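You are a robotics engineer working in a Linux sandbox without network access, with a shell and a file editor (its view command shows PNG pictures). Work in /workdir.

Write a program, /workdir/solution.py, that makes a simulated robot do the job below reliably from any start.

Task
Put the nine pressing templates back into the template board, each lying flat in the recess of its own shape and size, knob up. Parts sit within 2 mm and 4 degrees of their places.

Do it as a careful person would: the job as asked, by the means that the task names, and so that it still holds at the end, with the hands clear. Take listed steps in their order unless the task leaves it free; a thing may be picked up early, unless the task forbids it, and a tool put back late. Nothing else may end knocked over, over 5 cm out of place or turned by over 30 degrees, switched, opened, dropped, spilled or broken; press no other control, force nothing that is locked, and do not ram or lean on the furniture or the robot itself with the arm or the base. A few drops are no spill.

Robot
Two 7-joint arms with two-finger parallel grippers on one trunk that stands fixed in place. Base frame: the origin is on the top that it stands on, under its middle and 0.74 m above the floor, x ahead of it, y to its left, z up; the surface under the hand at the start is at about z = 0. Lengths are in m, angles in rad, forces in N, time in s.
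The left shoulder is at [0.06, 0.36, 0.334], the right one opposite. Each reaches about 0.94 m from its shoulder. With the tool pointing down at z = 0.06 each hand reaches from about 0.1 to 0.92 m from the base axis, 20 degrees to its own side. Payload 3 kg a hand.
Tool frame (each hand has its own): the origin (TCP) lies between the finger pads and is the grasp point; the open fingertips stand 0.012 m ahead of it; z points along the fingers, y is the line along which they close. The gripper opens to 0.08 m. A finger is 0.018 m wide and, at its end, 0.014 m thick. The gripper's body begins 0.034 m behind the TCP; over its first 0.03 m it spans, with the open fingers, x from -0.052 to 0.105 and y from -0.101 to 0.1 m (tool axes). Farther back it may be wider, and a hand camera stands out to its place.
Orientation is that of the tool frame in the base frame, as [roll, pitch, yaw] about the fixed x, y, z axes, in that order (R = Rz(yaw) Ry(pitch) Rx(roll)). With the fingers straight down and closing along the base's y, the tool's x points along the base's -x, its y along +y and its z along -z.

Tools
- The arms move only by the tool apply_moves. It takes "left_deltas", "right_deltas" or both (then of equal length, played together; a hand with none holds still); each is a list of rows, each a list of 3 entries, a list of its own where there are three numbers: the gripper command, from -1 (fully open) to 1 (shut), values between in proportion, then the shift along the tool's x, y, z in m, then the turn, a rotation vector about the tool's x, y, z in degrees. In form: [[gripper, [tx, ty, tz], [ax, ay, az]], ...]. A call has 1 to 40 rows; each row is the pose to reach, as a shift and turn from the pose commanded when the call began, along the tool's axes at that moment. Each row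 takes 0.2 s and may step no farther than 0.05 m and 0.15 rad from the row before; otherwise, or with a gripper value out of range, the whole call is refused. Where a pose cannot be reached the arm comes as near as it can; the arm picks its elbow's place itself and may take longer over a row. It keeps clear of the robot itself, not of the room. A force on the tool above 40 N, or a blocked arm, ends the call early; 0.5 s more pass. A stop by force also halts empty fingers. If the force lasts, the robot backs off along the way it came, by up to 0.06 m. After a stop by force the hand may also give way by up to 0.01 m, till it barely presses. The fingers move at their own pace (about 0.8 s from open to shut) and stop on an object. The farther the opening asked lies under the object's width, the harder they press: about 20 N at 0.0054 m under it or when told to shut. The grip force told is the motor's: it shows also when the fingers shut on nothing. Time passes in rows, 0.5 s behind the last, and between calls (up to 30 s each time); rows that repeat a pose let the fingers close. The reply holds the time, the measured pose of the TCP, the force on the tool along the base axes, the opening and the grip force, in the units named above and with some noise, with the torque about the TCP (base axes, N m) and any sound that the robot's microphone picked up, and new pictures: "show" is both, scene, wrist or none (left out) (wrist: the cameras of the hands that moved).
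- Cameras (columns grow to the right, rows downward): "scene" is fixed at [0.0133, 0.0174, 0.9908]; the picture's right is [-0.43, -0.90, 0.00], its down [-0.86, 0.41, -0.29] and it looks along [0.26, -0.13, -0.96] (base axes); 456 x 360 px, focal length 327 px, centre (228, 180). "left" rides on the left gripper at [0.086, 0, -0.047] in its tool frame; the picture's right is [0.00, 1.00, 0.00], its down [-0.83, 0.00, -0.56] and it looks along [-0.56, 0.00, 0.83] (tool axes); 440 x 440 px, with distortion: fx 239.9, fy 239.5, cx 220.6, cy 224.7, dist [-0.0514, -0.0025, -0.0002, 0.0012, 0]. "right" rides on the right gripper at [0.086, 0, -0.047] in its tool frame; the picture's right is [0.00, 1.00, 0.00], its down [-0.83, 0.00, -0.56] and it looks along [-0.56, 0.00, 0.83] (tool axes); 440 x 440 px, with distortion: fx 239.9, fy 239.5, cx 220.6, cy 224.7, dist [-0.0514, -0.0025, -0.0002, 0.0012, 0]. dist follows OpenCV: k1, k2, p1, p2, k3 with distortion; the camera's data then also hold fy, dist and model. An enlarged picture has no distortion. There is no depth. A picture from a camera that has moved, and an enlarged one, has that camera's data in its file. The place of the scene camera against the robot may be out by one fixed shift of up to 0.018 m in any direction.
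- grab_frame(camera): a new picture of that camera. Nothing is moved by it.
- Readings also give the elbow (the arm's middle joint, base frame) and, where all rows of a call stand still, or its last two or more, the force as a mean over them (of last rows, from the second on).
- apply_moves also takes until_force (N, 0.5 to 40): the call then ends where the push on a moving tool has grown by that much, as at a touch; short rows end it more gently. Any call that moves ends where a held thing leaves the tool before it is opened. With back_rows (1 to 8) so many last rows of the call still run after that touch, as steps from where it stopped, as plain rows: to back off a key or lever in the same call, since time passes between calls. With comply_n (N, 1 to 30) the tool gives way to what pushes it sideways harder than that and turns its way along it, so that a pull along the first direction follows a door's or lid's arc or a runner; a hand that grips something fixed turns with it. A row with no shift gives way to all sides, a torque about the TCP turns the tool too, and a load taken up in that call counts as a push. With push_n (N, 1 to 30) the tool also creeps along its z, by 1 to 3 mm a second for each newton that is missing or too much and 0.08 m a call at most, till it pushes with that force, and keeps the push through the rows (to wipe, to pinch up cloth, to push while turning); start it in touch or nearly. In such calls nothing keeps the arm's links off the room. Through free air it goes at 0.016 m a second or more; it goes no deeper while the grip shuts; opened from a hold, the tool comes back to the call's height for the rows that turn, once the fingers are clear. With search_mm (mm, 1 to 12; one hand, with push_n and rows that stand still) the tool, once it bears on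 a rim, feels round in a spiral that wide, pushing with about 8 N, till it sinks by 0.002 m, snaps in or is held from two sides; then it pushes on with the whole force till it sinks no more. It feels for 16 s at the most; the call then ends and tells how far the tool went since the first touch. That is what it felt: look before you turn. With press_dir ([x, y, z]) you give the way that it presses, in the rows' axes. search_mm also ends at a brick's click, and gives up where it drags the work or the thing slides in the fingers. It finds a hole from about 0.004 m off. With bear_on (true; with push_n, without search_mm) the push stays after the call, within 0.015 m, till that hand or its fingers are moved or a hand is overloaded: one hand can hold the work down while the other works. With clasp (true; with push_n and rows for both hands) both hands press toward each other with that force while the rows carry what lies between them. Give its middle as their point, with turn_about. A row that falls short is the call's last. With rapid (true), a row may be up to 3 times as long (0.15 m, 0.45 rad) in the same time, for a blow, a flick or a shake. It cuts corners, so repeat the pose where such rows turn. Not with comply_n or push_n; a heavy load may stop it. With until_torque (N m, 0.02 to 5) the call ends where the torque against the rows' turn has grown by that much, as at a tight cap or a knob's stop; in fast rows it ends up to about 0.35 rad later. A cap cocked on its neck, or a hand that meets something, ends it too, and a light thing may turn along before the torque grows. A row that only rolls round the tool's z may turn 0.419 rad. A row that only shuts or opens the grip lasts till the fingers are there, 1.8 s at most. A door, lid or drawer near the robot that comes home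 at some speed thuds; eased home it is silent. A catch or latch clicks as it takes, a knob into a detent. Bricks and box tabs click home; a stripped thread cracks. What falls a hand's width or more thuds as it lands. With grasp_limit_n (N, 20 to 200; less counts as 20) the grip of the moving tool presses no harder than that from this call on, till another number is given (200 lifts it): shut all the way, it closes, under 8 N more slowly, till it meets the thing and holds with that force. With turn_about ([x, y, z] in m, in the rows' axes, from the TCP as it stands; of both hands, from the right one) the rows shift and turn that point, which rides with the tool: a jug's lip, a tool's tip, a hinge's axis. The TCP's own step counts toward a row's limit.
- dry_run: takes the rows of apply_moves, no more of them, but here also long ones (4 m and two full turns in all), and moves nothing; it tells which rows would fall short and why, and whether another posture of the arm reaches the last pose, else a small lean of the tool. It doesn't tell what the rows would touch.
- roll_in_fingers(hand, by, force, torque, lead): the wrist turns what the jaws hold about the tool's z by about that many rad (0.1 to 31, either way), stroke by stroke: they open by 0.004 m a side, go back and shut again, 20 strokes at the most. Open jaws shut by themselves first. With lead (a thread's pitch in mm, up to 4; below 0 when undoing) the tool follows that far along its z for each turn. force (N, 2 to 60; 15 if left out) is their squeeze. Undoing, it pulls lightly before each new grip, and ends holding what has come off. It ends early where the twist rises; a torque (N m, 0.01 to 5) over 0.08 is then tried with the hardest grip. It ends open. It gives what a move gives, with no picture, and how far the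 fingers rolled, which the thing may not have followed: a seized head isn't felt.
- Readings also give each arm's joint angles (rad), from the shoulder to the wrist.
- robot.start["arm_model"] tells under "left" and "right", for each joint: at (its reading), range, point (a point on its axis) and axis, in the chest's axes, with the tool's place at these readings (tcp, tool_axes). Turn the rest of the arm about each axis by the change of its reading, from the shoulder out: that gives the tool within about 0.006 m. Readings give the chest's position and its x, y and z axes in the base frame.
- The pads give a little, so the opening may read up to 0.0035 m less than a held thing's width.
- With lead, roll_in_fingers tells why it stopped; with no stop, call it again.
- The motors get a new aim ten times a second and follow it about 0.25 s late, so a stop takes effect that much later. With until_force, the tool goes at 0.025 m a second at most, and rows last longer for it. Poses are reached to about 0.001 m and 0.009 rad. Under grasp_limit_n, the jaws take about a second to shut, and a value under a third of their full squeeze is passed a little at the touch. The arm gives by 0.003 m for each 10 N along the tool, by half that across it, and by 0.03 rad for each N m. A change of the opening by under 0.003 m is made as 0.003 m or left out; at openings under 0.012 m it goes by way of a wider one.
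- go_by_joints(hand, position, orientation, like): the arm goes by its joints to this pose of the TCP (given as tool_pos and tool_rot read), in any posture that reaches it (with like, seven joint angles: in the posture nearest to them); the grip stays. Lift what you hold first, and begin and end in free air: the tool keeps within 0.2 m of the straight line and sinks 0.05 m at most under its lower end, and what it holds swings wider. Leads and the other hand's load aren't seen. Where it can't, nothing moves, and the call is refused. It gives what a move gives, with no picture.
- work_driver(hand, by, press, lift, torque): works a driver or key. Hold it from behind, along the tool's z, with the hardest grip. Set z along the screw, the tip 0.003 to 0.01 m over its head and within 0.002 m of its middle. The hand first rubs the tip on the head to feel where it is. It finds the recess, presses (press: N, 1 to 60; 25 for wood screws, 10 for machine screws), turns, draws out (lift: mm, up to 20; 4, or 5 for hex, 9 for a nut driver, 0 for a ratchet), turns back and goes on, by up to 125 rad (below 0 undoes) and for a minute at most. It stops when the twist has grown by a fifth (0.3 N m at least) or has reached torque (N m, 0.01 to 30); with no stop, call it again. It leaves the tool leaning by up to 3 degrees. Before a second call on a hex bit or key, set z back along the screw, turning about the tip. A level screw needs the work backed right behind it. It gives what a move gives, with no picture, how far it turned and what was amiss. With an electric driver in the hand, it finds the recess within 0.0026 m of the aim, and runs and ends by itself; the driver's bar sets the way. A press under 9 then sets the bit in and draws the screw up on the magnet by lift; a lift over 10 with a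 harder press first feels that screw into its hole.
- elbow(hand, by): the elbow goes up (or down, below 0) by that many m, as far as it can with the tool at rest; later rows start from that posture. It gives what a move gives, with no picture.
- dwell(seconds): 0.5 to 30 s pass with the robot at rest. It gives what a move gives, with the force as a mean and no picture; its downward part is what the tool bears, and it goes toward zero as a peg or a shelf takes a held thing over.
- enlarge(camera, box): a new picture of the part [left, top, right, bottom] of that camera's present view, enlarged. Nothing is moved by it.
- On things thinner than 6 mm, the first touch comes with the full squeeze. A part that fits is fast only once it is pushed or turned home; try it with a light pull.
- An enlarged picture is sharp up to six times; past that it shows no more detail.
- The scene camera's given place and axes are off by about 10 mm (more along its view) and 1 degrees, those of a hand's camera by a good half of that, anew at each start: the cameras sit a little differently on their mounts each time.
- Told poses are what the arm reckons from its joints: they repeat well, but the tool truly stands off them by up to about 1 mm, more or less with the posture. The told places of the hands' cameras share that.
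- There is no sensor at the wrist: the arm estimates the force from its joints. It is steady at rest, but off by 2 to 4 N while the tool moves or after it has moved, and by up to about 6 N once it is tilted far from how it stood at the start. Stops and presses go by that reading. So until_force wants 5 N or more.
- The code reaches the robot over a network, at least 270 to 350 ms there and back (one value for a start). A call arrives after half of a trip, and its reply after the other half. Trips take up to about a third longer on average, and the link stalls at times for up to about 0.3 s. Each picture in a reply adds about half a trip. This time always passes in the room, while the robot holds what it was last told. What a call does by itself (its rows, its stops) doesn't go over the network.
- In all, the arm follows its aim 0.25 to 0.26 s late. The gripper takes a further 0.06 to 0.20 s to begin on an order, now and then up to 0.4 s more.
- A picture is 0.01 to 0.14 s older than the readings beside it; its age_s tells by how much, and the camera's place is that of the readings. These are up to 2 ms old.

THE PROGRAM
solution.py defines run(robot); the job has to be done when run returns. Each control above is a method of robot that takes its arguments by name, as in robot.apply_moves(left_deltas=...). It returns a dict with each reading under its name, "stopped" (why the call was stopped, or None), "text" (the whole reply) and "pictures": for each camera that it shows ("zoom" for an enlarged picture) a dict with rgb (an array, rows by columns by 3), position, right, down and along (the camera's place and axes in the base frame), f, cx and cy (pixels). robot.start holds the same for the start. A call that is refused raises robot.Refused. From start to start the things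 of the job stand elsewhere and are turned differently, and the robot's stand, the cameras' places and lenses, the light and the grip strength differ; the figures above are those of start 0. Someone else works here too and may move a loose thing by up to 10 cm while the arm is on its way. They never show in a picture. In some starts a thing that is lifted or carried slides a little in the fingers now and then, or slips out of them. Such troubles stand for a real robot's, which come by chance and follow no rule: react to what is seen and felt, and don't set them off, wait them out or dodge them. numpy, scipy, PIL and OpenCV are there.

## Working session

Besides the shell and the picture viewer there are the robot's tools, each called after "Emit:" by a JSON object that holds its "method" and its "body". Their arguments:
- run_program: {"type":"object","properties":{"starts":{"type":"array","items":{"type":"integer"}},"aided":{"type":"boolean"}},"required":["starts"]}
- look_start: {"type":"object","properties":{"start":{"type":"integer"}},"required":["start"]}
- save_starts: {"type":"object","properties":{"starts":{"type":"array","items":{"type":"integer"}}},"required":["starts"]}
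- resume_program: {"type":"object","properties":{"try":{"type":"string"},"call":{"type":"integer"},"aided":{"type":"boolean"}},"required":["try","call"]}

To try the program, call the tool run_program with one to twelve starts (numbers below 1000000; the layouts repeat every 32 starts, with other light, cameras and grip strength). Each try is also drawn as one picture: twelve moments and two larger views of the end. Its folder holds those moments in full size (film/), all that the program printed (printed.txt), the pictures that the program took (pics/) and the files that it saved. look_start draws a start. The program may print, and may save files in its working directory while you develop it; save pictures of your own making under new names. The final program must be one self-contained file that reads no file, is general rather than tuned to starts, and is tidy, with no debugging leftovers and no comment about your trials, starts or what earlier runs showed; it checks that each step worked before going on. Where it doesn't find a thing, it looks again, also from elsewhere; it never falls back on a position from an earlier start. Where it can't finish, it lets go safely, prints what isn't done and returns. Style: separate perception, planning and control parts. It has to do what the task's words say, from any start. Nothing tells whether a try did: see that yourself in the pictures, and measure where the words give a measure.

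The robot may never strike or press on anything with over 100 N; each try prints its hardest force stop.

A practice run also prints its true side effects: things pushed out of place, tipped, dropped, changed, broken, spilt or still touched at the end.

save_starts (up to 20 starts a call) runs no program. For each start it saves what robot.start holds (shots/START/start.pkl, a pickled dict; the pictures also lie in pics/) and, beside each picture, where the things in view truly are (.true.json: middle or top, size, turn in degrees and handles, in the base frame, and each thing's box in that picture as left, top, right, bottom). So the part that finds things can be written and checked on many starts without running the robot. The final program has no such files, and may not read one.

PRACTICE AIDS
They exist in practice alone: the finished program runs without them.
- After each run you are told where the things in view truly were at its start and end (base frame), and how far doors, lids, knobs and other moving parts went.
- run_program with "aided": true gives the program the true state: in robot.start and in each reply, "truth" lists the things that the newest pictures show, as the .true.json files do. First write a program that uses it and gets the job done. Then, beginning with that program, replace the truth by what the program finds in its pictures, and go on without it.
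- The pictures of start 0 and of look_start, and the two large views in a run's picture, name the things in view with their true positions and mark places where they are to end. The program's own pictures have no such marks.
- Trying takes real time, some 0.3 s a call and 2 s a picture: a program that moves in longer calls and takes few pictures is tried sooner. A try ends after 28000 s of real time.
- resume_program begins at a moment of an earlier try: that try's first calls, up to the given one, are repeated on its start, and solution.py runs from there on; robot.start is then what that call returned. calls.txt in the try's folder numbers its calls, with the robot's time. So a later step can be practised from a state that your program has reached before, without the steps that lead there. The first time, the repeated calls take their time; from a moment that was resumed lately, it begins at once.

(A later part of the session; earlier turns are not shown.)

```bash
cd /workdir; ls; wc -l parts/*; cat parts/60_job.py
```

```text
dev
parts
parts_017
parts_018
parts_020
parts_021
pics
runs
shots
solution.py
start0
view
   221 parts/10_head.py
   532 parts/20_perception.py
   113 parts/25_fallen.py
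   175 parts/30_survey.py
   698 parts/40_planning.py
   162 parts/50_control.py
   646 parts/60_job.py
  2547 total


# ---------------------------------------------------------------------------
# The job
# ---------------------------------------------------------------------------

WORK_DEPTH = 0.32         # the arms go no farther than this behind the middle of the board
SURVEY_HEIGHT = 0.44
STEREO_BASE = 0.05
SPOT_RADIUS = 0.05
REFUSALS = 7
ATTEMPTS = 10
ROUNDS = 3


@dataclass
class Load:
    """A template in a hand."""
    hand: str
    template: Template
    grip: np.ndarray          # its pose in the tool frame
    refuge: np.ndarray        # where it can be laid down if need be
    spot: np.ndarray = None   # where on the table it is to go, if not into its recess
    misses: int = 0


class Job:
    def __init__(self, robot):
        self.arms = Arms(robot)
        self.cameras = Cameras(self.arms)
        self.room = Room()
        self.loose = {}           # template -> its pose, for those that lie about and are found
        self.seated = set()
        self.load = None
        self.parked = set()
        self.trails = {hand: [] for hand in HANDS}   # the postures that led from a parking place
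        self.stations = []        # points of the table that the survey looks down on
        self.table_grid, self.bare = None, None

    # -- the whole --

    def run(self):
        self.clear_view()
        self.survey()
        for _ in range(ROUNDS):
            for template in self.order():
                self.put_back(template)
            self.check_board()
            if len(self.seated) == len(TEMPLATES):
                break

    def order(self):
        """Those lying on the board first, then each hand's share, the easy ones first."""
        def rank(template):
            if template not in self.loose:
                return 4, 0.0
            transfer = self.plan(template, [])
            if self.loose[template][2, 3] > PLATE_THICKNESS:
                return 0, transfer.cost
            return (3 if transfer.hand is None else 1 + HANDS.index(transfer.hand)), transfer.cost

        return sorted((other for other in TEMPLATES if other not in self.seated), key=rank)

    def put_back(self, template):
        """Bring a template into its recess, going on from wherever a setback leaves it."""
        for _ in range(ATTEMPTS):
            try:
                if self.load is None:
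                    self.fetch(template)
                if self.load is not None and self.load.spot is not None:
                    self.set_down()
                elif self.load is not None:
                    self.insert()
            except Setback as setback:
                print(f"{template.name}: {setback}")
                self.recover()
                if isinstance(setback, Impasse):
                    break
            if template in self.seated:
                print(f"{template.name}: in its recess")
                break
        self.free_hand()

    def recover(self):
        """Notice a lost load, and get the hands off the table."""
        if self.load is not None and not self.arms.holds(self.load.hand):
            print(f"{self.load.template.name}: it has left the fingers")
            self.load = None
        for hand in set(HANDS) - self.parked:
            if self.load is None:
                self.arms.open(hand)
            rise = BOARD_HEIGHT + GRASP_HEIGHT + HOVER - self.arms.tool(hand)[2, 3]
            if rise > 0.025:
                self.withdraw(hand, min(rise, HOVER))

    def free_hand(self):
        """Lay down what is held: at its refuge, else on any free spot."""
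        for _ in range(ATTEMPTS):
            load = self.load
            if load is None:
                return
            try:
                load.spot = load.refuge
                self.set_down()
            except Setback as setback:
                print(f"while laying the {load.template.name} down: {setback}")
                self.recover()
                load.refuge = self.find_refuge(load)

    def finish(self):
        """Let go, take the hands away and tell what is left."""
        for step in [self.recover, self.free_hand] + [partial(self.park, hand) for hand in HANDS]:
            try:
                step()
            except Setback as setback:
                print(f"while clearing the hands: {setback}")
        left = [template.name for template in TEMPLATES if template not in self.seated]
        print("Not done: " + ", ".join(left) if left else "All templates are in their recesses.")

    # -- getting about --

    def seat(self, template):
        return self.room.board @ template.seat

    def update_room(self, without=None):
        self.room.joints = {hand: self.arms.joints(hand) for hand in HANDS}
        poses = [pose for template, pose in self.loose.items() if template is not without]
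        poses += [self.seat(template) for template in self.seated]
        knobs = [moved(pose, (0.0, 0.0, KNOB_TOP - KNOB_RADIUS)) for pose in poses]
        for template, pose in self.loose.items():
            if template is not without and tilt_of(pose) > 0.2:
                knobs += list(moved(pose, at_height(0.8 * template.outline, 0.0)))
        self.room.knobs = np.reshape(knobs, (-1, 3))

    def travel(self, hand, stance):
        """Bring an arm into a stance, the other one being out of the way."""
        if stance.joints is None:
            raise Setback("there is no room for the hand")
        self.park(other_hand(hand))
        self.parked.discard(hand)
        self.follow_route(hand, stance.joints)

    def follow_route(self, hand, goal):
        """Bring an arm into a posture, by another route where the robot refuses a move."""
        load = NO_SPHERES if self.load is None else load_spheres(self.load.template, self.load.grip)
        refused = []
        while len(refused) < REFUSALS:
            self.update_room()
            route = plan_route(self.room, hand, goal, load, refused)
            if route is None:
                break
            try:
                for joints in route:
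                    before = self.arms.joints(hand)
                    self.arms.swing(hand, joints)
                    self.trails[hand].append(before)
                return
            except Balk:
                refused.append((before, joints))
            except Bump:
                self.room.wariness += 0.03
                self.room.balked.append((hand, goal))
                self.arms.swing(hand, before)
                raise
        self.room.balked.append((hand, goal))
        self.leave_dead_end(hand, load)
        raise Balk("no route was found")

    def leave_dead_end(self, hand, load):
        """Go back the way that an arm came until a route to where that way began is open."""
        trail = self.trails[hand]
        while trail and plan_route(self.room, hand, trail[0], load, []) is None:
            self.arms.swing(hand, trail[-1])
            trail.pop()
            self.update_room()

    def park(self, hand):
        for attempts_left in (2, 1, 0):
            if hand in self.parked:
                return
            self.update_room()
            stance = parking_stance(self.room, hand)
            if stance.joints is None:
                raise Setback("there is no room to park")
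            try:
                self.follow_route(hand, stance.joints)
                self.parked.add(hand)
                self.trails[hand].clear()
            except Balk:
                if not attempts_left:
                    raise
            finally:
                self.room.resting[hand] = self.arms.joints(hand)

    def clear_view(self):
        """Draw both hands back and above whatever may stand on the table, then park them."""
        spheres = [arm_spheres(hand, self.arms.joints(hand)) for hand in HANDS]
        self.room.limit = max((centres[:, 0] + radii).max() for centres, radii in spheres)
        for hand in HANDS:
            tool = self.arms.tool(hand)
            back = np.clip(tool[0, 3] - 0.42, 0.0, 0.08)
            rise = max(UNSEEN_HEIGHT + 0.1 - tool[2, 3], 0.0)
            self.arms.move(hand, make_pose(None, (-back, 0.0, rise)) @ tool, pace=0.03)
        self.room.resting = {hand: self.arms.joints(hand) for hand in HANDS}
        for hand in reversed(HANDS):
            self.park(hand)

    def withdraw(self, hand, height=HOVER):
        """Draw a hand back along its fingers; a load first goes straight up, out of any recess."""
        tool = self.arms.tool(hand)
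        lift = RECESS_DEPTH + 0.002 if self.load is not None and tool[2, 3] > 0.03 else 0.0
        lifted = raised(tool, lift)
        self.arms.move(hand, lifted, drawn_back(lifted, height - lift), pace=0.012)

    def go_and_look(self, target, offset, hands=None, rolls=GRASP_YAWS[::2]):
        """Point a hand's camera at a target. Returns the hand, or None if none got there."""
        hands = hands or list(self.cameras.mounts)
        for _ in range(2):
            self.update_room()
            stances = {hand: viewing_stance(self.room, hand, target, np.array(offset), rolls)
                       for hand in hands}
            hand = min(hands, key=lambda hand: stances[hand].cost + 2.0 * (hand in self.parked))
            try:
                self.travel(hand, stances[hand])
                return hand
            except Setback as setback:
                print(f"on the way to a viewpoint: {setback}")
        return None

    # -- the survey --

    def survey(self):
        """Find the board, map the things around it, and find the templates."""
        hand = HANDS[0]
        board = self.first_sight_of_board(hand)
        self.room.limit = board[0, 3] + WORK_DEPTH
        self.stations = [np.r_[board[:2, 3] + (x, y), 0.0] for x, ys in
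                         ((0.06, (0.28, 0.0, -0.28)), (-0.14, (-0.28, 0.0, 0.28))) for y in ys]
        groups = [self.stereo_views(hand) for station in self.stations
                  if self.go_and_look(station, (0.0, 0.0, SURVEY_HEIGHT), [hand])]
        self.room.board = board
        self.calibrate(hand, [view for group in groups for view in group[::2]])
        groups = [[self.cameras.adjusted(hand, view) for view in group] for group in groups]
        stereo = [(view, stereo_heights(view, partners)) for view, *partners in groups]
        self.room.set_heights(*map_heights(stereo, self.is_known))

        views = [group[0] for group in groups]
        self.calibrate(hand, views + self.views_round_board(hand))
        views = [self.cameras.adjusted(hand, view) for view in views]
        self.table_grid = Grid.around(self.room.board[:2, 3] - (0.05, 0.0), (0.4, 0.55), 0.0025)
        for template in TEMPLATES:
            fit = self.search(template, views, self.table_grid)
            if fit is not None:
                self.loose[template] = fit.pose
        self.room.set_heights(*map_heights(stereo, self.is_known))
        for pose in self.loose.values():
            self.room.clear_round(pose[:3, 3])
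        samples = [pose[:2, 3] + circle(0.05, 8) for pose in self.loose.values()]
        samples.append(moved(self.room.board, at_height(1.15 * BOARD_OUTLINE, 0.0))[:, :2])
        self.bare = map_bare_table(views, self.table_grid, np.concatenate(samples))

    def first_sight_of_board(self, hand):
        grid = Grid.around((0.4, 0.0), (0.5, 0.9), 0.004)
        fit = search_board(BoardModel(), self.cameras.scene(), grid)
        for y in (-0.2, -0.5, 0.1, 0.4):
            if fit is None and self.go_and_look(np.array([0.38, y, 0.0]), (0, 0, 0.5), [hand]):
                fit = search_board(BoardModel(), self.cameras.shoot(hand), grid)
        if fit is None:
            raise Impasse("the board wasn't found")
        return levelled(fit.pose, BOARD_HEIGHT)

    def stereo_views(self, hand):
        """Three pictures, from here and from two places close by."""
        start, views = self.arms.tool(hand), [self.cameras.shoot(hand)]
        outward = np.r_[start[:2, 3] - SHOULDERS[hand][:2], 0.0]
        reach = np.linalg.norm(outward)
        outward *= math.copysign(STEREO_BASE, 0.45 - reach) / reach
        for turn in (-0.7, 0.7):
            self.arms.move(hand, make_pose(None, rot_z(turn) @ outward) @ start, pace=0.03)
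            views.append(self.cameras.shoot(hand))
        return views

    def is_known(self, points):
        """Which points belong to the robot, the board or a template."""
        def within(centre, radius):
            return np.linalg.norm(points[:, :2] - centre[:2], axis=1) < radius

        known = over_board(self.room.board, points, 0.012) & (points[:, 2] < 0.05)
        for pose in self.loose.values():
            known |= within(pose[:, 3], 0.025) & (points[:, 2] < 0.05)
        for shoulder in SHOULDERS.values():
            known |= within(shoulder, 0.16) & (points[:, 2] > 0.12)
        return known | (stand_gaps(points) < 0.03)

    def views_round_board(self, hand):
        """Close pictures of the board, with the camera placed and rolled in different ways."""
        views, middle = [], self.room.board[:3, 3]
        facing = math.atan2(*(middle - SHOULDERS[hand])[1::-1])
        for offset, roll in (((-0.03, 0.1, 0.23), -1.0), ((-0.14, 0.0, 0.2), 0.0),
                             ((-0.03, -0.1, 0.23), 1.0)):
            if self.go_and_look(middle, offset, [hand], facing + roll + np.array([0.0, -0.3, 0.3])):
                views.append(self.cameras.shoot(hand))
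        return views

    def calibrate(self, hand, views):
        """Work out from pictures of the board how a hand's camera sits, and where the board is."""
        model, sightings = self.board_model(), []
        grid = Grid.around(self.room.board[:2, 3], 0.33, 0.004)
        for view in nearest_views(views, self.room.board[:3, 3], 6):
            fit = search_board(model, self.cameras.adjusted(hand, view), grid)
            if fit is not None:
                sightings.append((view, fit_pose(model, [view], fit.pose, FREE, CLOSE_SEARCH)))
        if len(sightings) < 2:
            raise Setback(f"the {hand} hand's camera doesn't see enough of the board")
        self.cameras.mounts[hand], self.room.board = calibrate_mount(sightings)

    # -- looking --

    def board_model(self, extra=()):
        return BoardModel(self.seated, list(self.loose.items()) + list(extra))

    def note_loose(self, template, pose):
        self.loose[template] = pose
        self.room.clear_round(pose[:3, 3])

    def search(self, template, views, grid):
        """The best fit of a template lying flat on the table or on the board, if there is one."""
        on_board = Grid.around(self.room.board[:2, 3], 0.2, grid.cell)
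        fits = (search_template(template, views, grid, 0.0)
                + search_template(template, views, on_board, BOARD_HEIGHT - 0.002))
< truncated lines 352-371 >
...our counts only where the table was clear before."""
        plain = self.without_felt(template, view)
        patches = likely_patches(colour_patches(template, plain, target, CONTRASTS[0]), plain)
        patches.sort(key=lambda patch: math.dist(patch.place, target) - self.was_clear(patch.place)
                     - 150 * min(patch.area, 0.0012))
        places = [place for _, place, _ in patches if math.dist(place, target) < 0.35
                  and self.room.may_hold(place) and (anywhere or self.was_clear(place))]
        fit = self.search(template, [view], Grid.around(target, 0.32, 0.002))
        return places if fit is None else [fit.pose[:3, 3]] + places

    def examine(self, template, place):
        """Look closely at a place, from all sides unless the template plainly lies flat there.
        Returns the template's fit, or None."""
        views, plain = [], []
        for offset in at_height(np.r_[[(0.0, 0.0)], circle(-0.1, 3)], 0.18):
            hand = self.go_and_look(place, offset)
            if hand is None:
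                continue
            views.append(self.cameras.shoot(hand, place, 0.08))
            plain.append(self.without_felt(template, views[-1]))
            if len(views) == 1:
                flat = self.search_closely(template, views, place, 0.09)
                if flat is not None and flat.support > 0.92:
                    return flat
                if flat is None and all(plate_mask(template, plain[0], place, contrast) is None
                                        for contrast in CONTRASTS):
                    return None
        fallen = fit_fallen(template, plain, place)
        if fallen is not None and tilt_of(fallen.pose) > TOPPLED and fallen.support > 0.75:
            return fallen
        flat = self.search_closely(template, views, place, 0.09) if views else None
        return flat if flat and (not fallen or flat.support > fallen.support - 0.05) else fallen

    def find(self, template):
        """Look for a template below the hand that was used last, then all over the table."""
        busy = min(HANDS, key=lambda hand: hand in self.parked)
        here = self.arms.tool(busy)[:3, 3] * (1, 1, 0)
        stations = sorted(self.stations, key=lambda station: np.linalg.norm(station - here))
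        sights, examined = [(here, (0.0, 0.0, 0.3), False)], []
        for offset, anywhere in (((0.0, 0.0, 0.36), False), ((-0.1, 0.1, 0.3), True)):
            sights += [(station, offset, anywhere) for station in stations]
        for target, offset, anywhere in sights:
            hand = self.go_and_look(target, offset)
            if hand is None:
                continue
            fresh = (place for place in
                     self.clues(template, self.cameras.shoot(hand), target, anywhere)
                     if all(math.dist(place, other) > 0.03 for other in examined))
            for place in itertools.islice(fresh, 2):
                examined.append(place)
                fit = self.examine(template, place)
                if fit is not None:
                    self.note_loose(template, fit.pose)
                    return
        raise Impasse("it wasn't found")

    def sight_board(self, view, extra):
        """The board's pose as a close picture shows it; None if it shows too little of it."""
        fit = fit_pose(self.board_model(extra), [view], self.room.board, NUDGED, WIDE_SEARCH[1:])
        if fit.support < 0.5 or fit.count < 30:
            return None
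        self.room.board = levelled(fit.pose, self.room.board[2, 3])
        return fit.pose

    def search_moved_board(self, view):
        """The board's pose in a wide picture, wherever near its old place it is; else None."""
        grid = Grid.around(self.room.board[:2, 3], 0.33, 0.003)
        fit = search_board(self.board_model(), view, grid)
        if fit is not None and math.dist(fit.pose[:2, 3], self.room.board[:2, 3]) > 0.003:
            self.room.board = levelled(fit.pose, self.room.board[2, 3])
        return fit and fit.pose

    def sight_template(self, hand, template):
        """Look closely at a template, and note whether it is seated or where it lies."""
        expected = self.loose.pop(template)
        at_seat = is_near(expected, self.seat(template), 0.011, 0.2)
        view = self.cameras.shoot(hand, expected[:3, 3], 0.085 if at_seat else 0.065)
        if at_seat:
            board = self.sight_board(view, [(template, expected)])
            if is_seated(template, view, self.room.board if board is None else board):
                self.seated.add(template)
                return
        fit = refit_template(template, [view], expected, self.room.board)
        if fit is None or fit.support < 0.86:
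            found = self.search_closely(template, [self.cameras.shoot(hand)], expected[:3, 3], 0.18)
            fit = best_fit((fit, found))
        if fit is None:
            raise Setback("it isn't seen where it was")
        self.note_loose(template, fit.pose)

    def sight_load(self, view):
        """Measure how the held template sits in the fingers."""
        load = self.load
        if not self.arms.holds(load.hand):
            raise Setback("the fingers are empty")
        fit = fit_grip(load.template, view, load.grip)
        if fit.support > 0.5:
            load.grip = inverse(view.tool) @ fit.pose

    def inspect(self, template):
        """Go and look closely at a template, from a second side unless it is seated."""
        for side in (-1, 1):
            if template in self.loose:
                hand = self.go_and_look(self.loose[template][:3, 3], (-0.06, 0.06 * side, 0.14))
                if hand:
                    self.sight_template(hand, template)

    def check_board(self):
        """Look at the whole board from two sides, and closely at any template that is in doubt."""
        middle, views = self.room.board[:3, 3], []
        for side in (-1, 1):
            hand = self.go_and_look(middle, (-0.05, 0.09 * side, 0.24))
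            if hand:
                view = self.cameras.shoot(hand, middle, 0.2)
                seen = self.search_moved_board(view)
                if seen is not None:
                    view.pose = self.room.board @ inverse(seen) @ view.pose
                    views.append(view)
        for template in TEMPLATES:
            if template in self.seated and not fit_seated(template, views, self.room.board):
                self.seated.discard(template)
                self.loose[template] = self.seat(template)
                try:
                    self.inspect(template)
                except Setback as setback:
                    print(f"{template.name}: {setback}")

    # -- handling --

    def free_spots(self, count=6):
        """Bare places on the table, well apart, where a template can be laid and taken again."""
        space = ndimage.distance_transform_edt(self.bare) * self.table_grid.cell
        points = at_height(self.table_grid.points()[::4, ::4][space[::4, ::4] > SPOT_RADIUS], 0.0)
        for pose in self.loose.values():
            points = points[np.linalg.norm(points - pose[:3, 3], axis=1) > 0.1]
        points = points[(self.room.distance_to_work(points + (0, 0, 0.06)) > 0.059)
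                        & (self.room.distance_to_things(points) > SPOT_RADIUS)]
        reach = np.linalg.norm(points[:, :2] - SHOULDERS[HANDS[0]][:2], axis=1)
        above = points + (0.0, 0.0, 0.07)
        elbowroom = np.minimum(self.room.distance_to_things(above), stand_gaps(above) - 0.1)
        costs = (np.abs(reach - 0.42) - 2 * np.minimum(elbowroom, 0.13)
                 + 0.3 * np.linalg.norm(points - self.room.board[:3, 3], axis=1))
        spots = []
        for point in points[np.argsort(costs)]:
            if len(spots) < count and all(math.dist(point, spot) > 0.08 for spot in spots):
                spots.append(point)
        return [make_pose(None, spot) for spot in spots]

    def mark_bare(self, template, pose):
        """Note that the table is free where a template lay."""
        outline = moved(pose, at_height(template.outline, 0.0))
        corners = np.round(self.table_grid.index(outline)[:, ::-1]).astype(np.int32)
        footprint = cv2.fillConvexPoly(np.zeros(self.bare.shape, np.uint8), corners, 1)
        self.bare |= cv2.dilate(footprint, disc(5)) > 0

    def find_refuge(self, load):
        self.update_room()
        pose = plan_release(self.room, load.hand, load.template, load.grip, self.free_spots())
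        return load.refuge if pose is None else pose

    def plan(self, template, spots):
        self.update_room(without=template)
        pose, transfer = self.loose[template], Transfer(np.inf)
        if tilt_of(pose) < TOPPLED:
            transfer = plan_transfer(self.room, pose, self.seat(template), spots)
        if transfer.hand is None and spots:
            transfer = plan_rescue(self.room, template, pose, spots)
        return transfer

    def fetch(self, template):
        """Go to a template and make sure of where it lies; unless it is seated, pick it up."""
        lost = template not in self.loose or tilt_of(self.loose[template]) > STEEP
        if lost:
            self.loose.pop(template, None)
            self.find(template)
        transfer = self.plan(template, self.free_spots())
        hand, expected = transfer.hand, self.loose[template]
        if hand is None:
            if tilt_of(expected) < STEEP:
                self.inspect(template)
            if template in self.seated:
                return
            unchanged = is_near(self.loose[template], expected, 0.003, 0.05)
            raise (Impasse if unchanged else Setback)("no way to take it was found")
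        if hand not in self.cameras.mounts:
            self.calibrate(hand, self.views_round_board(hand))
            self.update_room(without=template)

        stance = stance_above(self.room, hand, expected @ transfer.grasp.tool, transfer.flipped)
        self.arms.open(hand, transfer.grasp.opening)
        self.travel(hand, stance)
        if not lost:
            self.sight_template(hand, template)
        if template not in self.seated:
            if not is_near(self.loose[template], expected, 0.012, 0.15):
                raise Setback("it doesn't lie where it was seen before")
            self.pick_up(template, transfer, stance)

    def descend(self, hand, stance, near, target, pace, tolerance):
        """Go exactly to a pose near a target, then on until the target is reached or touched."""
        if not self.arms.can_reach(hand, [near, target]):
            self.room.balked.append((hand, stance.joints))
            raise Balk("the hand can't go down from here")
        self.arms.move_exactly(hand, near, tolerance)
        self.arms.move(hand, target, pace=pace, until_force=TOUCH_FORCE)

    def pick_up(self, template, transfer, stance):
        hand, grasp, pose = transfer.hand, transfer.grasp, self.loose[template]
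        target = pose @ grasp.tool
        self.descend(hand, stance, drawn_back(target, 0.02), target, pace=0.004, tolerance=0.001)
        if not is_near(self.arms.tool(hand), target, 0.003, 0.03):
            self.room.balked.append((hand, stance.joints))
            raise Setback("the hand didn't get down to it")
        grip = replace(grasp, tool=inverse(pose) @ self.arms.tool(hand)).grip()
        self.arms.shut(hand)
        if not self.arms.holds(hand) or abs(self.arms.opening(hand) - grasp.width) > 0.005:
            raise Setback("the fingers didn't close on it")

        del self.loose[template]
        self.load = Load(hand, template, grip, self.arms.tool(hand) @ grip, transfer.spot)
        self.withdraw(hand)
        if pose[2, 3] < PLATE_THICKNESS and tilt_of(pose) < LEVEL:
            self.mark_bare(template, pose)
        else:
            self.load.refuge = self.find_refuge(self.load)
        if not self.arms.holds(hand):
            raise Setback("the fingers are empty")
        if transfer.spot is None:
            self.sight_load(self.cameras.shoot(hand, self.held_pose()[:3, 3], 0.06))

    def held_pose(self):
        return self.arms.tool(self.load.hand) @ self.load.grip

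    def carry_above(self, pose):
        """Bring the load to HOVER above a pose. Returns the stance taken."""
        load = self.load
        self.update_room()
        stance = stance_above(self.room, load.hand, pose @ inverse(load.grip),
                              is_flipped(self.arms.joints(load.hand)))
        if stance.joints is None:
            load.spot = load.refuge
        self.travel(load.hand, stance)
        return stance

    def lower(self, stance, pose, above, tolerance):
        """Lower the load onto a pose, the last part straight down. Returns how high it stays."""
        hand, target = self.load.hand, pose @ inverse(self.load.grip)
        self.descend(hand, stance, raised(target, above), raised(target, -0.0015), pace=0.0015,
                     tolerance=tolerance)
        if not self.arms.holds(hand):
            raise Setback("the fingers are empty")
        return self.arms.tool(hand)[2, 3] - target[2, 3]

    def release(self):
        """Open the fingers, note where the load lies, and draw the hand back."""
        hand = self.load.hand
        self.loose[self.load.template], self.load = self.held_pose(), None
        self.arms.open(hand)
        self.withdraw(hand)

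    def set_down(self):
        """Lay the load on its spot."""
        template, spot = self.load.template, self.load.spot
        self.lower(self.carry_above(spot), spot, 0.015, tolerance=0.002)
        self.release()
        if tilt_of(spot) < STEEP:
            self.loose[template] = levelled(spot, 0.0)

    def insert(self):
        """Carry the load to its recess, line both up in one picture, lower it and look again."""
        load, hand, template = self.load, self.load.hand, self.load.template
        stance = self.carry_above(self.seat(template))
        view = self.cameras.shoot(hand, raised(self.held_pose(), -HOVER / 2)[:3, 3], 0.085)
        self.sight_load(view)
        board = self.sight_board(view, [(template, self.held_pose())])
        if board is None:
            self.search_moved_board(self.cameras.shoot(hand))
            raise Setback("the board isn't seen where it was")
        height = self.lower(stance, board @ template.seat, RECESS_DEPTH + 0.004, tolerance=0.0004)
        if height > 0.7 * RECESS_DEPTH:
            load.misses += 1
            on_the_rim = height < 1.8 * RECESS_DEPTH
            if load.misses < 2 or not on_the_rim:
                load.spot = None if load.misses < 2 else load.refuge
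                raise Setback(f"it stayed {1000 * height:.1f} mm above its seat")
        self.release()
        self.sight_template(hand, template)


def run(robot):
    job = Job(robot)
    try:
        job.run()
    except Setback as setback:
        print(f"Stopped early: {setback}")
    finally:
        job.finish()
```

```bash
cd /workdir; sed -n 345,375p parts/60_job.py; cat dev/build.sh; cat dev/sum.sh; cat dev/harness.py; cat dev/ed.py
```

```text
    def without_felt(self, template, view):
        return without_felt(template, view, self.room.board, set(TEMPLATES) - self.seated)

    def clues(self, template, view, target, anywhere):
        """Places near a target where a wide picture may show a template, the likeliest first.
        Unless `anywhere`, a patch of its colour counts only where the table was clear before."""
        plain = self.without_felt(template, view)
        patches = likely_patches(colour_patches(template, plain, target, CONTRASTS[0]), plain)
        patches.sort(key=lambda patch: math.dist(patch.place, target) - self.was_clear(patch.place)
                     - 150 * min(patch.area, 0.0012))
        places = [place for _, place, _ in patches if math.dist(place, target) < 0.35
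                  and self.room.may_hold(place) and (anywhere or self.was_clear(place))]
        fit = self.search(template, [view], Grid.around(target, 0.32, 0.002))
        return places if fit is None else [fit.pose[:3, 3]] + places

    def examine(self, template, place):
        """Look closely at a place, from all sides unless the template plainly lies flat there.
        Returns the template's fit, or None."""
        views, plain = [], []
        for offset in at_height(np.r_[[(0.0, 0.0)], circle(-0.1, 3)], 0.18):
            hand = self.go_and_look(place, offset)
            if hand is None:
                continue
            views.append(self.cameras.shoot(hand, place, 0.08))
            plain.append(self.without_felt(template, views[-1]))
            if len(views) == 1:
                flat = self.search_closely(template, views, place, 0.09)
                if flat is not None and flat.support > 0.92:
                    return flat
                if flat is None and all(plate_mask(template, plain[0], place, contrast) is None
                                        for contrast in CONTRASTS):
#!/bin/sh
cd /workdir; cat parts/*.py > solution.py
[ "$1" = final ] || cat dev/harness.py >> solution.py
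python3 -c "import ast;ast.parse(open('solution.py').read())" && wc -l solution.py
#!/bin/sh
# summary of runs: sh dev/sum.sh 017
cd /workdir
for d in runs/$1_start*; do echo "== $d: $(grep -c 'in its recess' $d/notes.txt) seated, $(tail -1 $d/notes.txt | cut -c1-90)"; grep -E '##|REFUSED|DRY|Traceback|Error|spot \[|None \(|False|posture off' $d/notes.txt | grep -vE 'in its recess|spot None|All templates' | cut -c1-${2:-150}; done


# ===== development harness (not part of the final program) =====
import pickle, time, traceback
np.set_printoptions(precision=2, suppress=True, linewidth=200)
LOG, EVENTS, STATE = [], [], {'truth': {}, 'pic': -1}
def desc(T): return f'{(T[:3,3]*1000).round(1)} y{np.degrees(yaw_of(T)):.1f} t{np.degrees(tilt_of(T)):.1f}'
def sdesc(T):
    s = to_step(T); return f'{(s[:3]*1000).round(1)} {np.degrees(s[3:]).round(1)}'
_notes = open('notes.txt', 'w')
def note(*a): print(f"[{STATE.get('t',0):.0f}s c{len(LOG)} p{STATE['pic']}]", *a, file=_notes, flush=True)
_print = print
def print(*a, **k):
    _print(*a, **k)
    if 'file' not in k: note('##', *a)
class Logged:
    def __init__(s, robot):
        s._r, s.start, s.Refused = robot, robot.start, robot.Refused
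    def __getattr__(s, name):
        def f(**k):
            try: r = getattr(s._r, name)(**k)
            except s._r.Refused as e:
                LOG.append((name, k, str(e))); note('REFUSED', name, e); raise
            LOG.append((name, k, {a: b for a, b in r.items() if a != 'pictures'}))
            STATE['t'] = r.get('time_s', STATE.get('t', 0))
            if r.get('pictures'): STATE['pic'] += 1
            for t in r.get('truth') or []: STATE['truth'][t['name']] = t
            if name == 'dry_run' and 'every row is in' not in r['text']: note('DRY', r['text'][:300])
            if r.get('stopped'): note('stopped', name, r['stopped'][:80])
            if name == 'go_by_joints':
                d = np.array(r[k['hand'] + '_joint angles']) - k['like']
                if abs(d).max() > 0.2: note('posture off', np.array(k['like']), d)
            return r
        return f
PICS = []
_vinit = View.__init__
def _view_init(s, picture, *a):
    _vinit(s, picture, *a); s.id = len(PICS); PICS.append(({k: v for k, v in picture.items() if k != 'rgb'}, cv2.imencode('.png', np.asarray(picture['rgb']))[1], a))
View.__init__ = _view_init
def freeze(x):
    if isinstance(x, View): return ('view', x.id, x.pose.copy(), x.grey.copy(), np.packbits(x.hidden))
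    if isinstance(x, Template): return ('template', x.name)
    if isinstance(x, Fit): return ('fit', x.pose, x.support, x.count, x.information)
    if isinstance(x, Grid): return ('grid', x.corner, x.cell, x.shape)
    if isinstance(x, (list, tuple, set)): return [freeze(v) for v in x]
    if isinstance(x, dict): return [(freeze(k), freeze(v)) for k, v in x.items()]
    return x.copy() if isinstance(x, np.ndarray) else x
def truth_of(name):
    t = STATE['truth'].get(name + ' template')
    return '' if t is None else f"TRUE {np.array(t['centre'])*1000} y{t['yaw']} t{t.get('tilt')}"
def spy(name, tell, owner=None):
    f = getattr(owner, name) if owner else globals()[name]
    def g(*a, **k):
        t0 = time.time(); before = freeze(a[1:] if owner else a)
        r = f(*a, **k)
        if not owner and name in ('fit_grip', 'is_seated', 'fit_seated', 'refit_template', 'calibrate_mount', 'fit_fallen'): EVENTS.append((name, before, freeze(r), dict(STATE['truth'])))
        text = tell(r, *a)
        if text: note(name, text, f'({time.time()-t0:.1f}s)')
        return r
    setattr(owner, name, g) if owner else globals().__setitem__(name, g)
def _seated(r, t, view, board):
    seat = board @ t.seat; m = TemplateModel(t, sunk=True); f = fit_pose(m, [view], seat, SEAT_PLAY, CLOSE_SEARCH[1:]); g = fit_pose(m, [view], f.pose, SEAT_LEEWAY, CLOSE_SEARCH[1:])
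    return f'{t.name} {r} sup {f.support:.2f} n{f.count} {sdesc(inverse(seat) @ f.pose)} tilt {np.degrees(tilt_of(inverse(board) @ g.pose)):.1f} {truth_of(t.name)}'
def _farseated(r, t, views, board):
    if len(views) == 1: return
    return f'{t.name} ' + ('None' if r is None else f'sup {r.support:.2f} n{r.count} {sdesc(inverse(board @ t.seat) @ r.pose)}') + f' {truth_of(t.name)}'
def _board(r, job, view, extra=()):
    if r is None: return 'None'
    EVENTS.append(('sight_board', freeze([view, job.seated, list(job.loose.items()) + list(extra)]), r, dict(STATE['truth'])))
    f = fit_pose(job.board_model(extra), [view], r, FLAT, CLOSE_SEARCH[-1:])
    return f'{desc(r)} sup {f.support:.2f} n{f.count}'
spy('fit_grip', lambda r, t, v, g: f'{t.name} sup {r.support:.2f} n{r.count} change {sdesc(inverse(g) @ inverse(v.tool) @ r.pose)} w{v.opening}')
spy('is_seated', _seated)
spy('fit_seated', _farseated)
spy('refit_template', lambda r, t, v, g, b: f'{t.name} ' + ('None' if r is None else f'sup {r.support:.2f} n{r.count} {desc(r.pose)} {truth_of(t.name)}'))
spy('calibrate_mount', lambda r, s: f'{sdesc(r[0])} board {desc(r[1])} {[(round(f.support, 2), f.count) for _, f in s]}')
spy('search', lambda r, job, t, *a: f'{t.name} {r and desc(r.pose)} {r and round(r.support, 2)}', Job)
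spy('clues', lambda r, job, t, *a: f'{t.name} {np.array(r).round(3).tolist()} {truth_of(t.name)}', Job)
spy('examine', lambda r, job, t, p: f'{t.name} at {p} -> {None if r is None else desc(r.pose)} {truth_of(t.name)}', Job)
spy('fit_fallen', lambda r, t, v, p: f'{t.name} {len(v)} views ' + ('None' if r is None else f'sup {r.support:.2f} n{r.count} {desc(r.pose)}'))
spy('plan_rescue', lambda r, room, t, p, s: f'{t.name} {r.cost:.1f} {r.hand} ' + ('' if r.hand is None else f'tool {desc(p @ r.grasp.tool)} grasp {r.grasp.tool[:3,3]*1000} w{r.grasp.width*1000:.0f} o{r.grasp.opening*1000:.0f} -> {desc(r.spot)}'))
spy('plan', lambda r, job, t, spots: (spots or r.hand is None) and f'{t.name} {r.cost:.1f} {r.hand} flip {int(r.flipped)} lean {0 if r.hand is None else np.pi - tilt_of(r.grasp.tool):.2f} spot {None if r.spot is None else desc(r.spot)}', Job)
spy('sight_board', _board, Job)
spy('search_moved_board', lambda r, *a: 'None' if r is None else desc(r), Job)
spy('plan_route', lambda r, room, h, g, l, ref: (r is None or len(ref)) and f'{h} refused {len(ref)} stops {r and len(r)} from {room.joints[h]} to {g}')
spy('lower', lambda r, job, st, pose, ab: f'height {r*1000:.1f} off {sdesc(inverse(pose) @ job.arms.tool(job.load.hand) @ job.load.grip)} F{job.arms.readings[job.load.hand + "_force"]} q{job.arms.joints(job.load.hand)}', Job)
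def _heights(r, job):
    EVENTS.append(('survey', freeze([job.loose, job.room.board, job.bare, job.table_grid, job.cameras.mounts, job.cameras.greys]), None, dict(STATE['truth'])))
spy('survey', _heights, Job)
spy('map_heights', lambda r, *a: EVENTS.append(('heights', None, np.maximum(*r), None)))
_run = run
def run(robot):
    try:
        _run(Logged(robot))
    except Exception:
        traceback.print_exc(); note(traceback.format_exc()); raise
    finally:
        pickle.dump(dict(log=LOG, events=EVENTS, pics=PICS, start={k: v for k, v in robot.start.items() if k != 'pictures'}), open('log.pkl', 'wb'))
def edit(p, *pairs):
    p='/workdir/'+p;s=open(p).read()
    for a,b in pairs:
        if isinstance(a,tuple):
            i=s.index(a[0]); j=s.index(a[1],i) if a[1] else len(s); s=s[:i]+b+s[j:]
        else:
            assert s.count(a)==1,(p,a,s.count(a)); s=s.replace(a,b)
    open(p,'w').write(s)
```

```bash
cd /workdir; cat parts/10_head.py parts/50_control.py
```

```text
"""Put the nine pressing templates into their recesses in the template board.

Parts of this file:
  shapes      what the templates, the board and the hand look like
  perception  pictures -> poses of board and templates, camera mounts, heights
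  planning    kinematics, clearances, grasps and routes
  control     the robot's calls
  the job     survey, pick, insert, check

Poses are 4 x 4 matrices in the base frame; lengths are in metres.
"""
import copy
import itertools
import math
from collections import namedtuple
from dataclasses import dataclass, replace
from functools import partial, reduce

import cv2
import numpy as np
from scipy import ndimage
from scipy.optimize import least_squares
from scipy.sparse.csgraph import dijkstra
from scipy.spatial.distance import cdist
from scipy.spatial.transform import Rotation

HANDS = ("right", "left")


# ---------------------------------------------------------------------------
# Shapes
# ---------------------------------------------------------------------------

def make_pose(rotation=None, position=(0.0, 0.0, 0.0)):
    pose = np.eye(4)
    if rotation is not None:
        pose[:3, :3] = rotation
    pose[:3, 3] = position
    return pose


def rot_z(angle):
    angle = np.asarray(angle, float)
    c, s, o = np.cos(angle), np.sin(angle), np.zeros_like(angle)
    return np.stack([c, -s, o, s, c, o, o, o, o + 1], -1).reshape(angle.shape + (3, 3))


def rot_y(angle):
    angle = np.asarray(angle, float)
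    c, s, o = np.cos(angle), np.sin(angle), np.zeros_like(angle)
    return np.stack([c, o, s, o, o + 1, o, -s, o, c], -1).reshape(angle.shape + (3, 3))


def turn_toward(direction, goal, short_by=0.0):
    """The rotation that takes a unit vector the shortest way to another, or nearly so."""
    axis = np.cross(direction, goal)
    angle = math.atan2(np.linalg.norm(axis), np.dot(direction, goal)) - short_by
    return Rotation.from_rotvec(angle * axis / max(np.linalg.norm(axis), 1e-9)).as_matrix()


def flat_pose(x, y, z, yaw):
    return make_pose(rot_z(yaw), (x, y, z))


def from_step(step):
    """Pose of a six-vector: shift, then rotation vector."""
    return make_pose(Rotation.from_rotvec(step[3:]).as_matrix(), step[:3])


def to_step(pose):
    return np.r_[pose[:3, 3], Rotation.from_matrix(pose[:3, :3]).as_rotvec()]


def inverse(pose):
    return make_pose(pose[:3, :3].T, -pose[:3, :3].T @ pose[:3, 3])


def moved(pose, points):
    return np.asarray(points, float) @ pose[:3, :3].T + pose[:3, 3]


def raised(pose, height):
    return make_pose(None, (0.0, 0.0, height)) @ pose


def yaw_of(pose):
    return math.atan2(pose[1, 0], pose[0, 0])


def levelled(pose, z):
    return flat_pose(*pose[:2, 3], z, yaw_of(pose))


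def tilt_of(pose):
    return math.acos(np.clip(pose[2, 2], -1.0, 1.0))


def is_near(pose, other, distance, angle):
    step = to_step(inverse(pose) @ other)
    return np.linalg.norm(step[:3]) < distance and np.linalg.norm(step[3:]) < angle


def wrapped(angle):
    return (angle + np.pi) % (2 * np.pi) - np.pi


def at_height(points, z):
    points = np.asarray(points, float)
    return np.c_[points, np.broadcast_to(z, len(points))]


def circle(radius, count=16):
    angles = np.arange(count) * 2 * np.pi / count
    return radius * np.c_[np.cos(angles), np.sin(angles)]


def box_corners(xs, ys, zs):
    return np.array([(x, y, z) for x in xs for y in ys for z in zs], float)


def border_samples(polygon, spacing):
    """Points along an anticlockwise polygon, clear of its corners, and their outward normals."""
    points, normals = [], []
    for start, end in zip(polygon, np.roll(polygon, -1, 0)):
        length = np.linalg.norm(end - start)
        along = (end - start) / length
        steps = np.linspace(0.002, length - 0.002, max(2, int(length / spacing)))
        points.append(start + steps[:, None] * along)
        normals.append(np.tile((along[1], -along[0]), (len(steps), 1)))
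    return np.concatenate(points), np.concatenate(normals)


PLATE_THICKNESS = 0.004
KNOB_TOP = 0.024
KNOB_RADIUS = 0.008
KNOB_HEAD = (0.0, 0.0, 0.019)
BOARD_HEIGHT = 0.019
BOARD_OUTLINE = np.array([(-0.136, -0.115), (0.136, -0.115), (0.136, 0.115), (-0.136, 0.115)])
RECESS_DEPTH = 0.0045
# A recess wall from rim to felt: (distance outside the plate's outline, depth).
RECESS_WALL = np.array([(0.0015, 0.0), (0.00062, 0.0009), (0.00062, 0.0045)])
WOOD_TINT = np.array([0.115, 0.30])


@dataclass(eq=False)
class Template:
    """A plate with a knob. Its frame lies under the knob, on the plate's underside."""
    name: str
    outline: np.ndarray   # anticlockwise, seen from above
    seat: np.ndarray      # its pose in the board's frame, whose origin is the middle of the top
    tint: np.ndarray      # colour against a grey ground; zero for the black one

    @property
    def is_black(self):
        return not self.tint.any()

    def plate_corners(self):
        return np.r_[at_height(self.outline, 0.0), at_height(self.outline, PLATE_THICKNESS)]


def define_template(name, column, row, tint, outline_mm):
    seat = flat_pose(0.088 * column, 0.074 * row, -RECESS_DEPTH, 0.0)
    return Template(name, np.array(outline_mm) / 1000, seat, np.array(tint, float))


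TEMPLATES = [
    define_template("small pocket", -1, 1, (0.10, 0.70),
                    [(-20, 22), (-20, -12.2), (0, -22), (20, -12.2), (20, 22)]),
    define_template("medium pocket", 0, 1, (-0.17, -0.45),
                    [(-23.5, 25.5), (-23.5, -14.1), (0, -25.5), (23.5, -14.1), (23.5, 25.5)]),
    define_template("large pocket", 1, 1, (0.27, 0.02),
                    [(-27, 29), (-27, -16), (0, -29), (27, -16), (27, 29)]),
    define_template("red collar", -1, 0, (0.52, 0.32),
                    [(-33, 19), (-33, 3), (-12, -13), (35, -21), (22, 19)]),
    define_template("round pocket", 0, 0, (-0.42, -0.27),
                    [(-26, 26), (-26, -11), (-22, -21), (-12, -26), (12, -26), (22, -21),
                     (26, -11), (26, 26)]),
    define_template("green collar", 1, 0, (-0.29, 0.18),
                    [(-22, 19), (-35, -21), (12, -13), (33, 3), (33, 19)]),
    define_template("cuff", -1, -1, (0.0, 0.0),
                    [(-36, 16), (-36, -8), (-28, -16), (28, -16), (36, -8), (36, 16)]),
    define_template("placket", 0, -1, (0.33, 0.50),
                    [(-36, 12), (-36, -12), (26, -12), (37, 0), (26, 12)]),
    define_template("flap", 1, -1, (0.15, -0.29),
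                    [(-32, 16), (-32, -5), (0, -18), (32, -5), (32, 16)]),
]
KNOB_POINTS = np.r_[at_height(circle(KNOB_RADIUS), PLATE_THICKNESS),
                    at_height(circle(KNOB_RADIUS), KNOB_TOP)]


def over_board(board, points, margin=0.0):
    local = moved(inverse(board), points)
    return (np.abs(local[..., :2]) < BOARD_OUTLINE.max(0) + margin).all(-1)


FINGERTIP = 0.012
FINGER_WIDTH = 0.018
PALM = 0.034   # how far behind the TCP the gripper's body begins
FULL_OPENING = 0.08
KNOB_OPENING = 0.038
# The hand camera in the tool frame; its axes are the picture's right, its down and its view.
HAND_CAMERA = make_pose(np.array([[0, 1, 0], [-0.828, 0, -0.5607], [-0.5607, 0, 0.828]]).T,
                        (0.0858, 0.0, -0.0476))


def finger_spheres(opening):
    """Spheres (x, y, z, radius) in the tool frame that hold the fingers."""
    return np.array([(0.0, side * (opening / 2 + y), z, radius) for side in (-1, 1)
                     for y, z, radius in ((0.015, -0.02, 0.016), (0.007, 0.002, 0.010))])


def gripper_solids(opening):
    """Convex point sets in the tool frame that hold what the hand camera sees of the hand."""
    solids = [box_corners((-0.03, 0.021), (-0.1, 0.1), (-0.038, -0.036))]
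    for side in (-1, 1):
        inner = opening / 2
        pad = box_corners((-0.009, 0.009), side * (inner + np.array([0.0, 0.014])),
                          (-0.009, FINGERTIP - 0.001))
        root = box_corners((-0.011, 0.011), side * (inner + np.array([0.006, 0.034])), (-0.036,))
        solids += [pad, np.r_[pad[pad[:, 2] < 0], root]]
    return solids


# ---------------------------------------------------------------------------
# Control
# ---------------------------------------------------------------------------

TOUCH_FORCE = 8.0


class Setback(Exception):
    """A step didn't work out."""


class Balk(Setback):
    """The robot can't make a move from the posture chosen."""


class Bump(Setback):
    """An arm has met something on its way."""


class Impasse(Setback):
    """Trying again at once wouldn't help."""


class Arms:
    """The robot's moves and its latest readings."""

    def __init__(self, robot):
        self.robot, self.readings = robot, robot.start
        self.grips = dict.fromkeys(HANDS, -1.0)
        self.spreads = dict.fromkeys(HANDS, FULL_OPENING)   # how wide the fingers last opened

    def call(self, name, **arguments):
        """Returns why the call was stopped, if it was."""
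        try:
            self.readings = getattr(self.robot, name)(**arguments)
        except self.robot.Refused as refusal:
            raise Balk(f"{name} was refused: {refusal}") from None
        return self.readings["stopped"]

    def tool(self, hand):
        rotation = Rotation.from_euler("xyz", self.readings[hand + "_tool_rot"]).as_matrix()
        return make_pose(rotation, self.readings[hand + "_tool_pos"])

    def joints(self, hand):
        return np.array(self.readings[hand + "_joint angles"], float)

    def opening(self, hand):
        return float(self.readings[hand + "_gripper_width"])

    def holds(self, hand):
        """Whether shut fingers have something between them."""
        return self.opening(hand) > PLATE_THICKNESS / 4

    def row(self, hand, step):
        return [self.grips[hand], step[:3].tolist(), np.degrees(step[3:]).tolist()]

    def rows(self, hand, targets, pace):
        rows, start = [], np.zeros(6)
        for target in targets:
            end = to_step(inverse(self.tool(hand)) @ target)
            shift, turn = np.linalg.norm((end - start).reshape(2, 3), axis=1)
            count = int(np.clip(np.ceil(max(shift / pace, turn / 0.1)), 1, 38 // len(targets)))
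            rows += [self.row(hand, step) for step in np.linspace(start, end, count + 1)[1:]]
            start = end
        return rows

    def can_reach(self, hand, targets):
        rows = [self.row(hand, to_step(inverse(self.tool(hand)) @ target)) for target in targets]
        try:
            return "every row is in reach" in self.robot.dry_run(**{hand + "_deltas": rows})["text"]
        except self.robot.Refused:
            return False

    def move(self, hand, *targets, pace=0.015, **options):
        """Straight moves, by `pace` metres a row. Returns why they were stopped, if they were."""
        rows = self.rows(hand, targets, pace)
        return self.call("apply_moves", **{hand + "_deltas": rows + rows[-1:]}, show="none",
                         **options)

    def move_exactly(self, hand, target, tolerance):
        """A straight move through free air, with corrections of what is left over."""
        for _ in range(4):
            stopped = self.move(hand, target)
            if stopped:
                raise Setback(f"the move was stopped: {stopped}")
            if is_near(self.tool(hand), target, tolerance, 15 * tolerance):
                return
        if not is_near(self.tool(hand), target, tolerance + 0.0015, 0.025):
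            raise Balk("the hand didn't get to its place")

    def swing(self, hand, joints):
        """A move in joint space."""
        pose = tool_pose(hand, joints)
        stopped = self.call("go_by_joints", hand=hand, position=pose[:3, 3].tolist(),
                            orientation=Rotation.from_matrix(pose[:3, :3]).as_euler("xyz").tolist(),
                            like=joints.tolist())
        if stopped:
            raise (Bump if "force" in stopped else Setback)(f"the move was stopped: {stopped}")

    def command_fingers(self, hand, grip):
        if grip != self.grips[hand]:
            self.grips[hand] = grip
            self.call("apply_moves", **{hand + "_deltas": [self.row(hand, np.zeros(6))]},
                      show="none")

    def open(self, hand, spread=None):
        """Open the fingers, as wide as last time unless told otherwise."""
        self.spreads[hand] = spread or self.spreads[hand]
        self.command_fingers(hand, 1 - 2 * self.spreads[hand] / FULL_OPENING)

    def shut(self, hand):
        self.command_fingers(hand, 1.0)

    def rest(self):
        self.call("dwell", seconds=0.6)


class Cameras:
    """The robot's pictures, as views with what is known of each camera applied."""

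    def __init__(self, arms):
        self.arms = arms
        self.mounts = {}
        self.whole_pictures = {camera: [] for camera in HANDS}
        self.greys = {camera: np.zeros(3) for camera in HANDS}

    def scene(self):
        view = View(self.arms.robot.grab_frame(camera="scene")["pictures"]["scene"])
        view.grey = find_grey([view.rgb])
        return view

    def shoot(self, hand, centre=None, radius=None):
        """A hand camera's whole picture, or the part that shows a ball about a point."""
        self.arms.rest()
        box = self.box(hand, centre, radius)
        picture = self.arms.robot.enlarge(camera=hand, box=box)["pictures"]["zoom"]
        view = View(picture, self.arms.tool(hand), self.arms.opening(hand))
        if centre is None and hand not in self.mounts:
            self.whole_pictures[hand].append(view.rgb)
            self.greys[hand] = find_grey(self.whole_pictures[hand])
        return self.adjusted(hand, view)

    def box(self, hand, centre, radius):
        lens = self.arms.robot.start["pictures"][hand]
        size = np.array(lens["rgb"].shape[1::-1])
        if centre is None:
            return [0, 0, *size.tolist()]
        camera = self.arms.tool(hand) @ HAND_CAMERA @ self.mounts.get(hand, np.eye(4))
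        local = moved(inverse(camera), centre)
        scale = lens["f"] / max(local[2], 0.02)
        half = int(np.clip(radius * scale, size.min() / 12 + 1, size.min() / 2))
        middle = np.clip(local[:2] * scale + (lens["cx"], lens["cy"]), half, size - half).astype(int)
        return np.r_[middle - half, middle + half].tolist()

    def adjusted(self, hand, view):
        view.pose = view.told_pose @ self.mounts.get(hand, np.eye(4))
        view.grey = self.greys[hand]
        solids = [moved(view.tool, points) for points in gripper_solids(view.opening)]
        view.hidden = view.silhouette(solids, 0.0012 if hand in self.mounts else 0.007)
        return view
```

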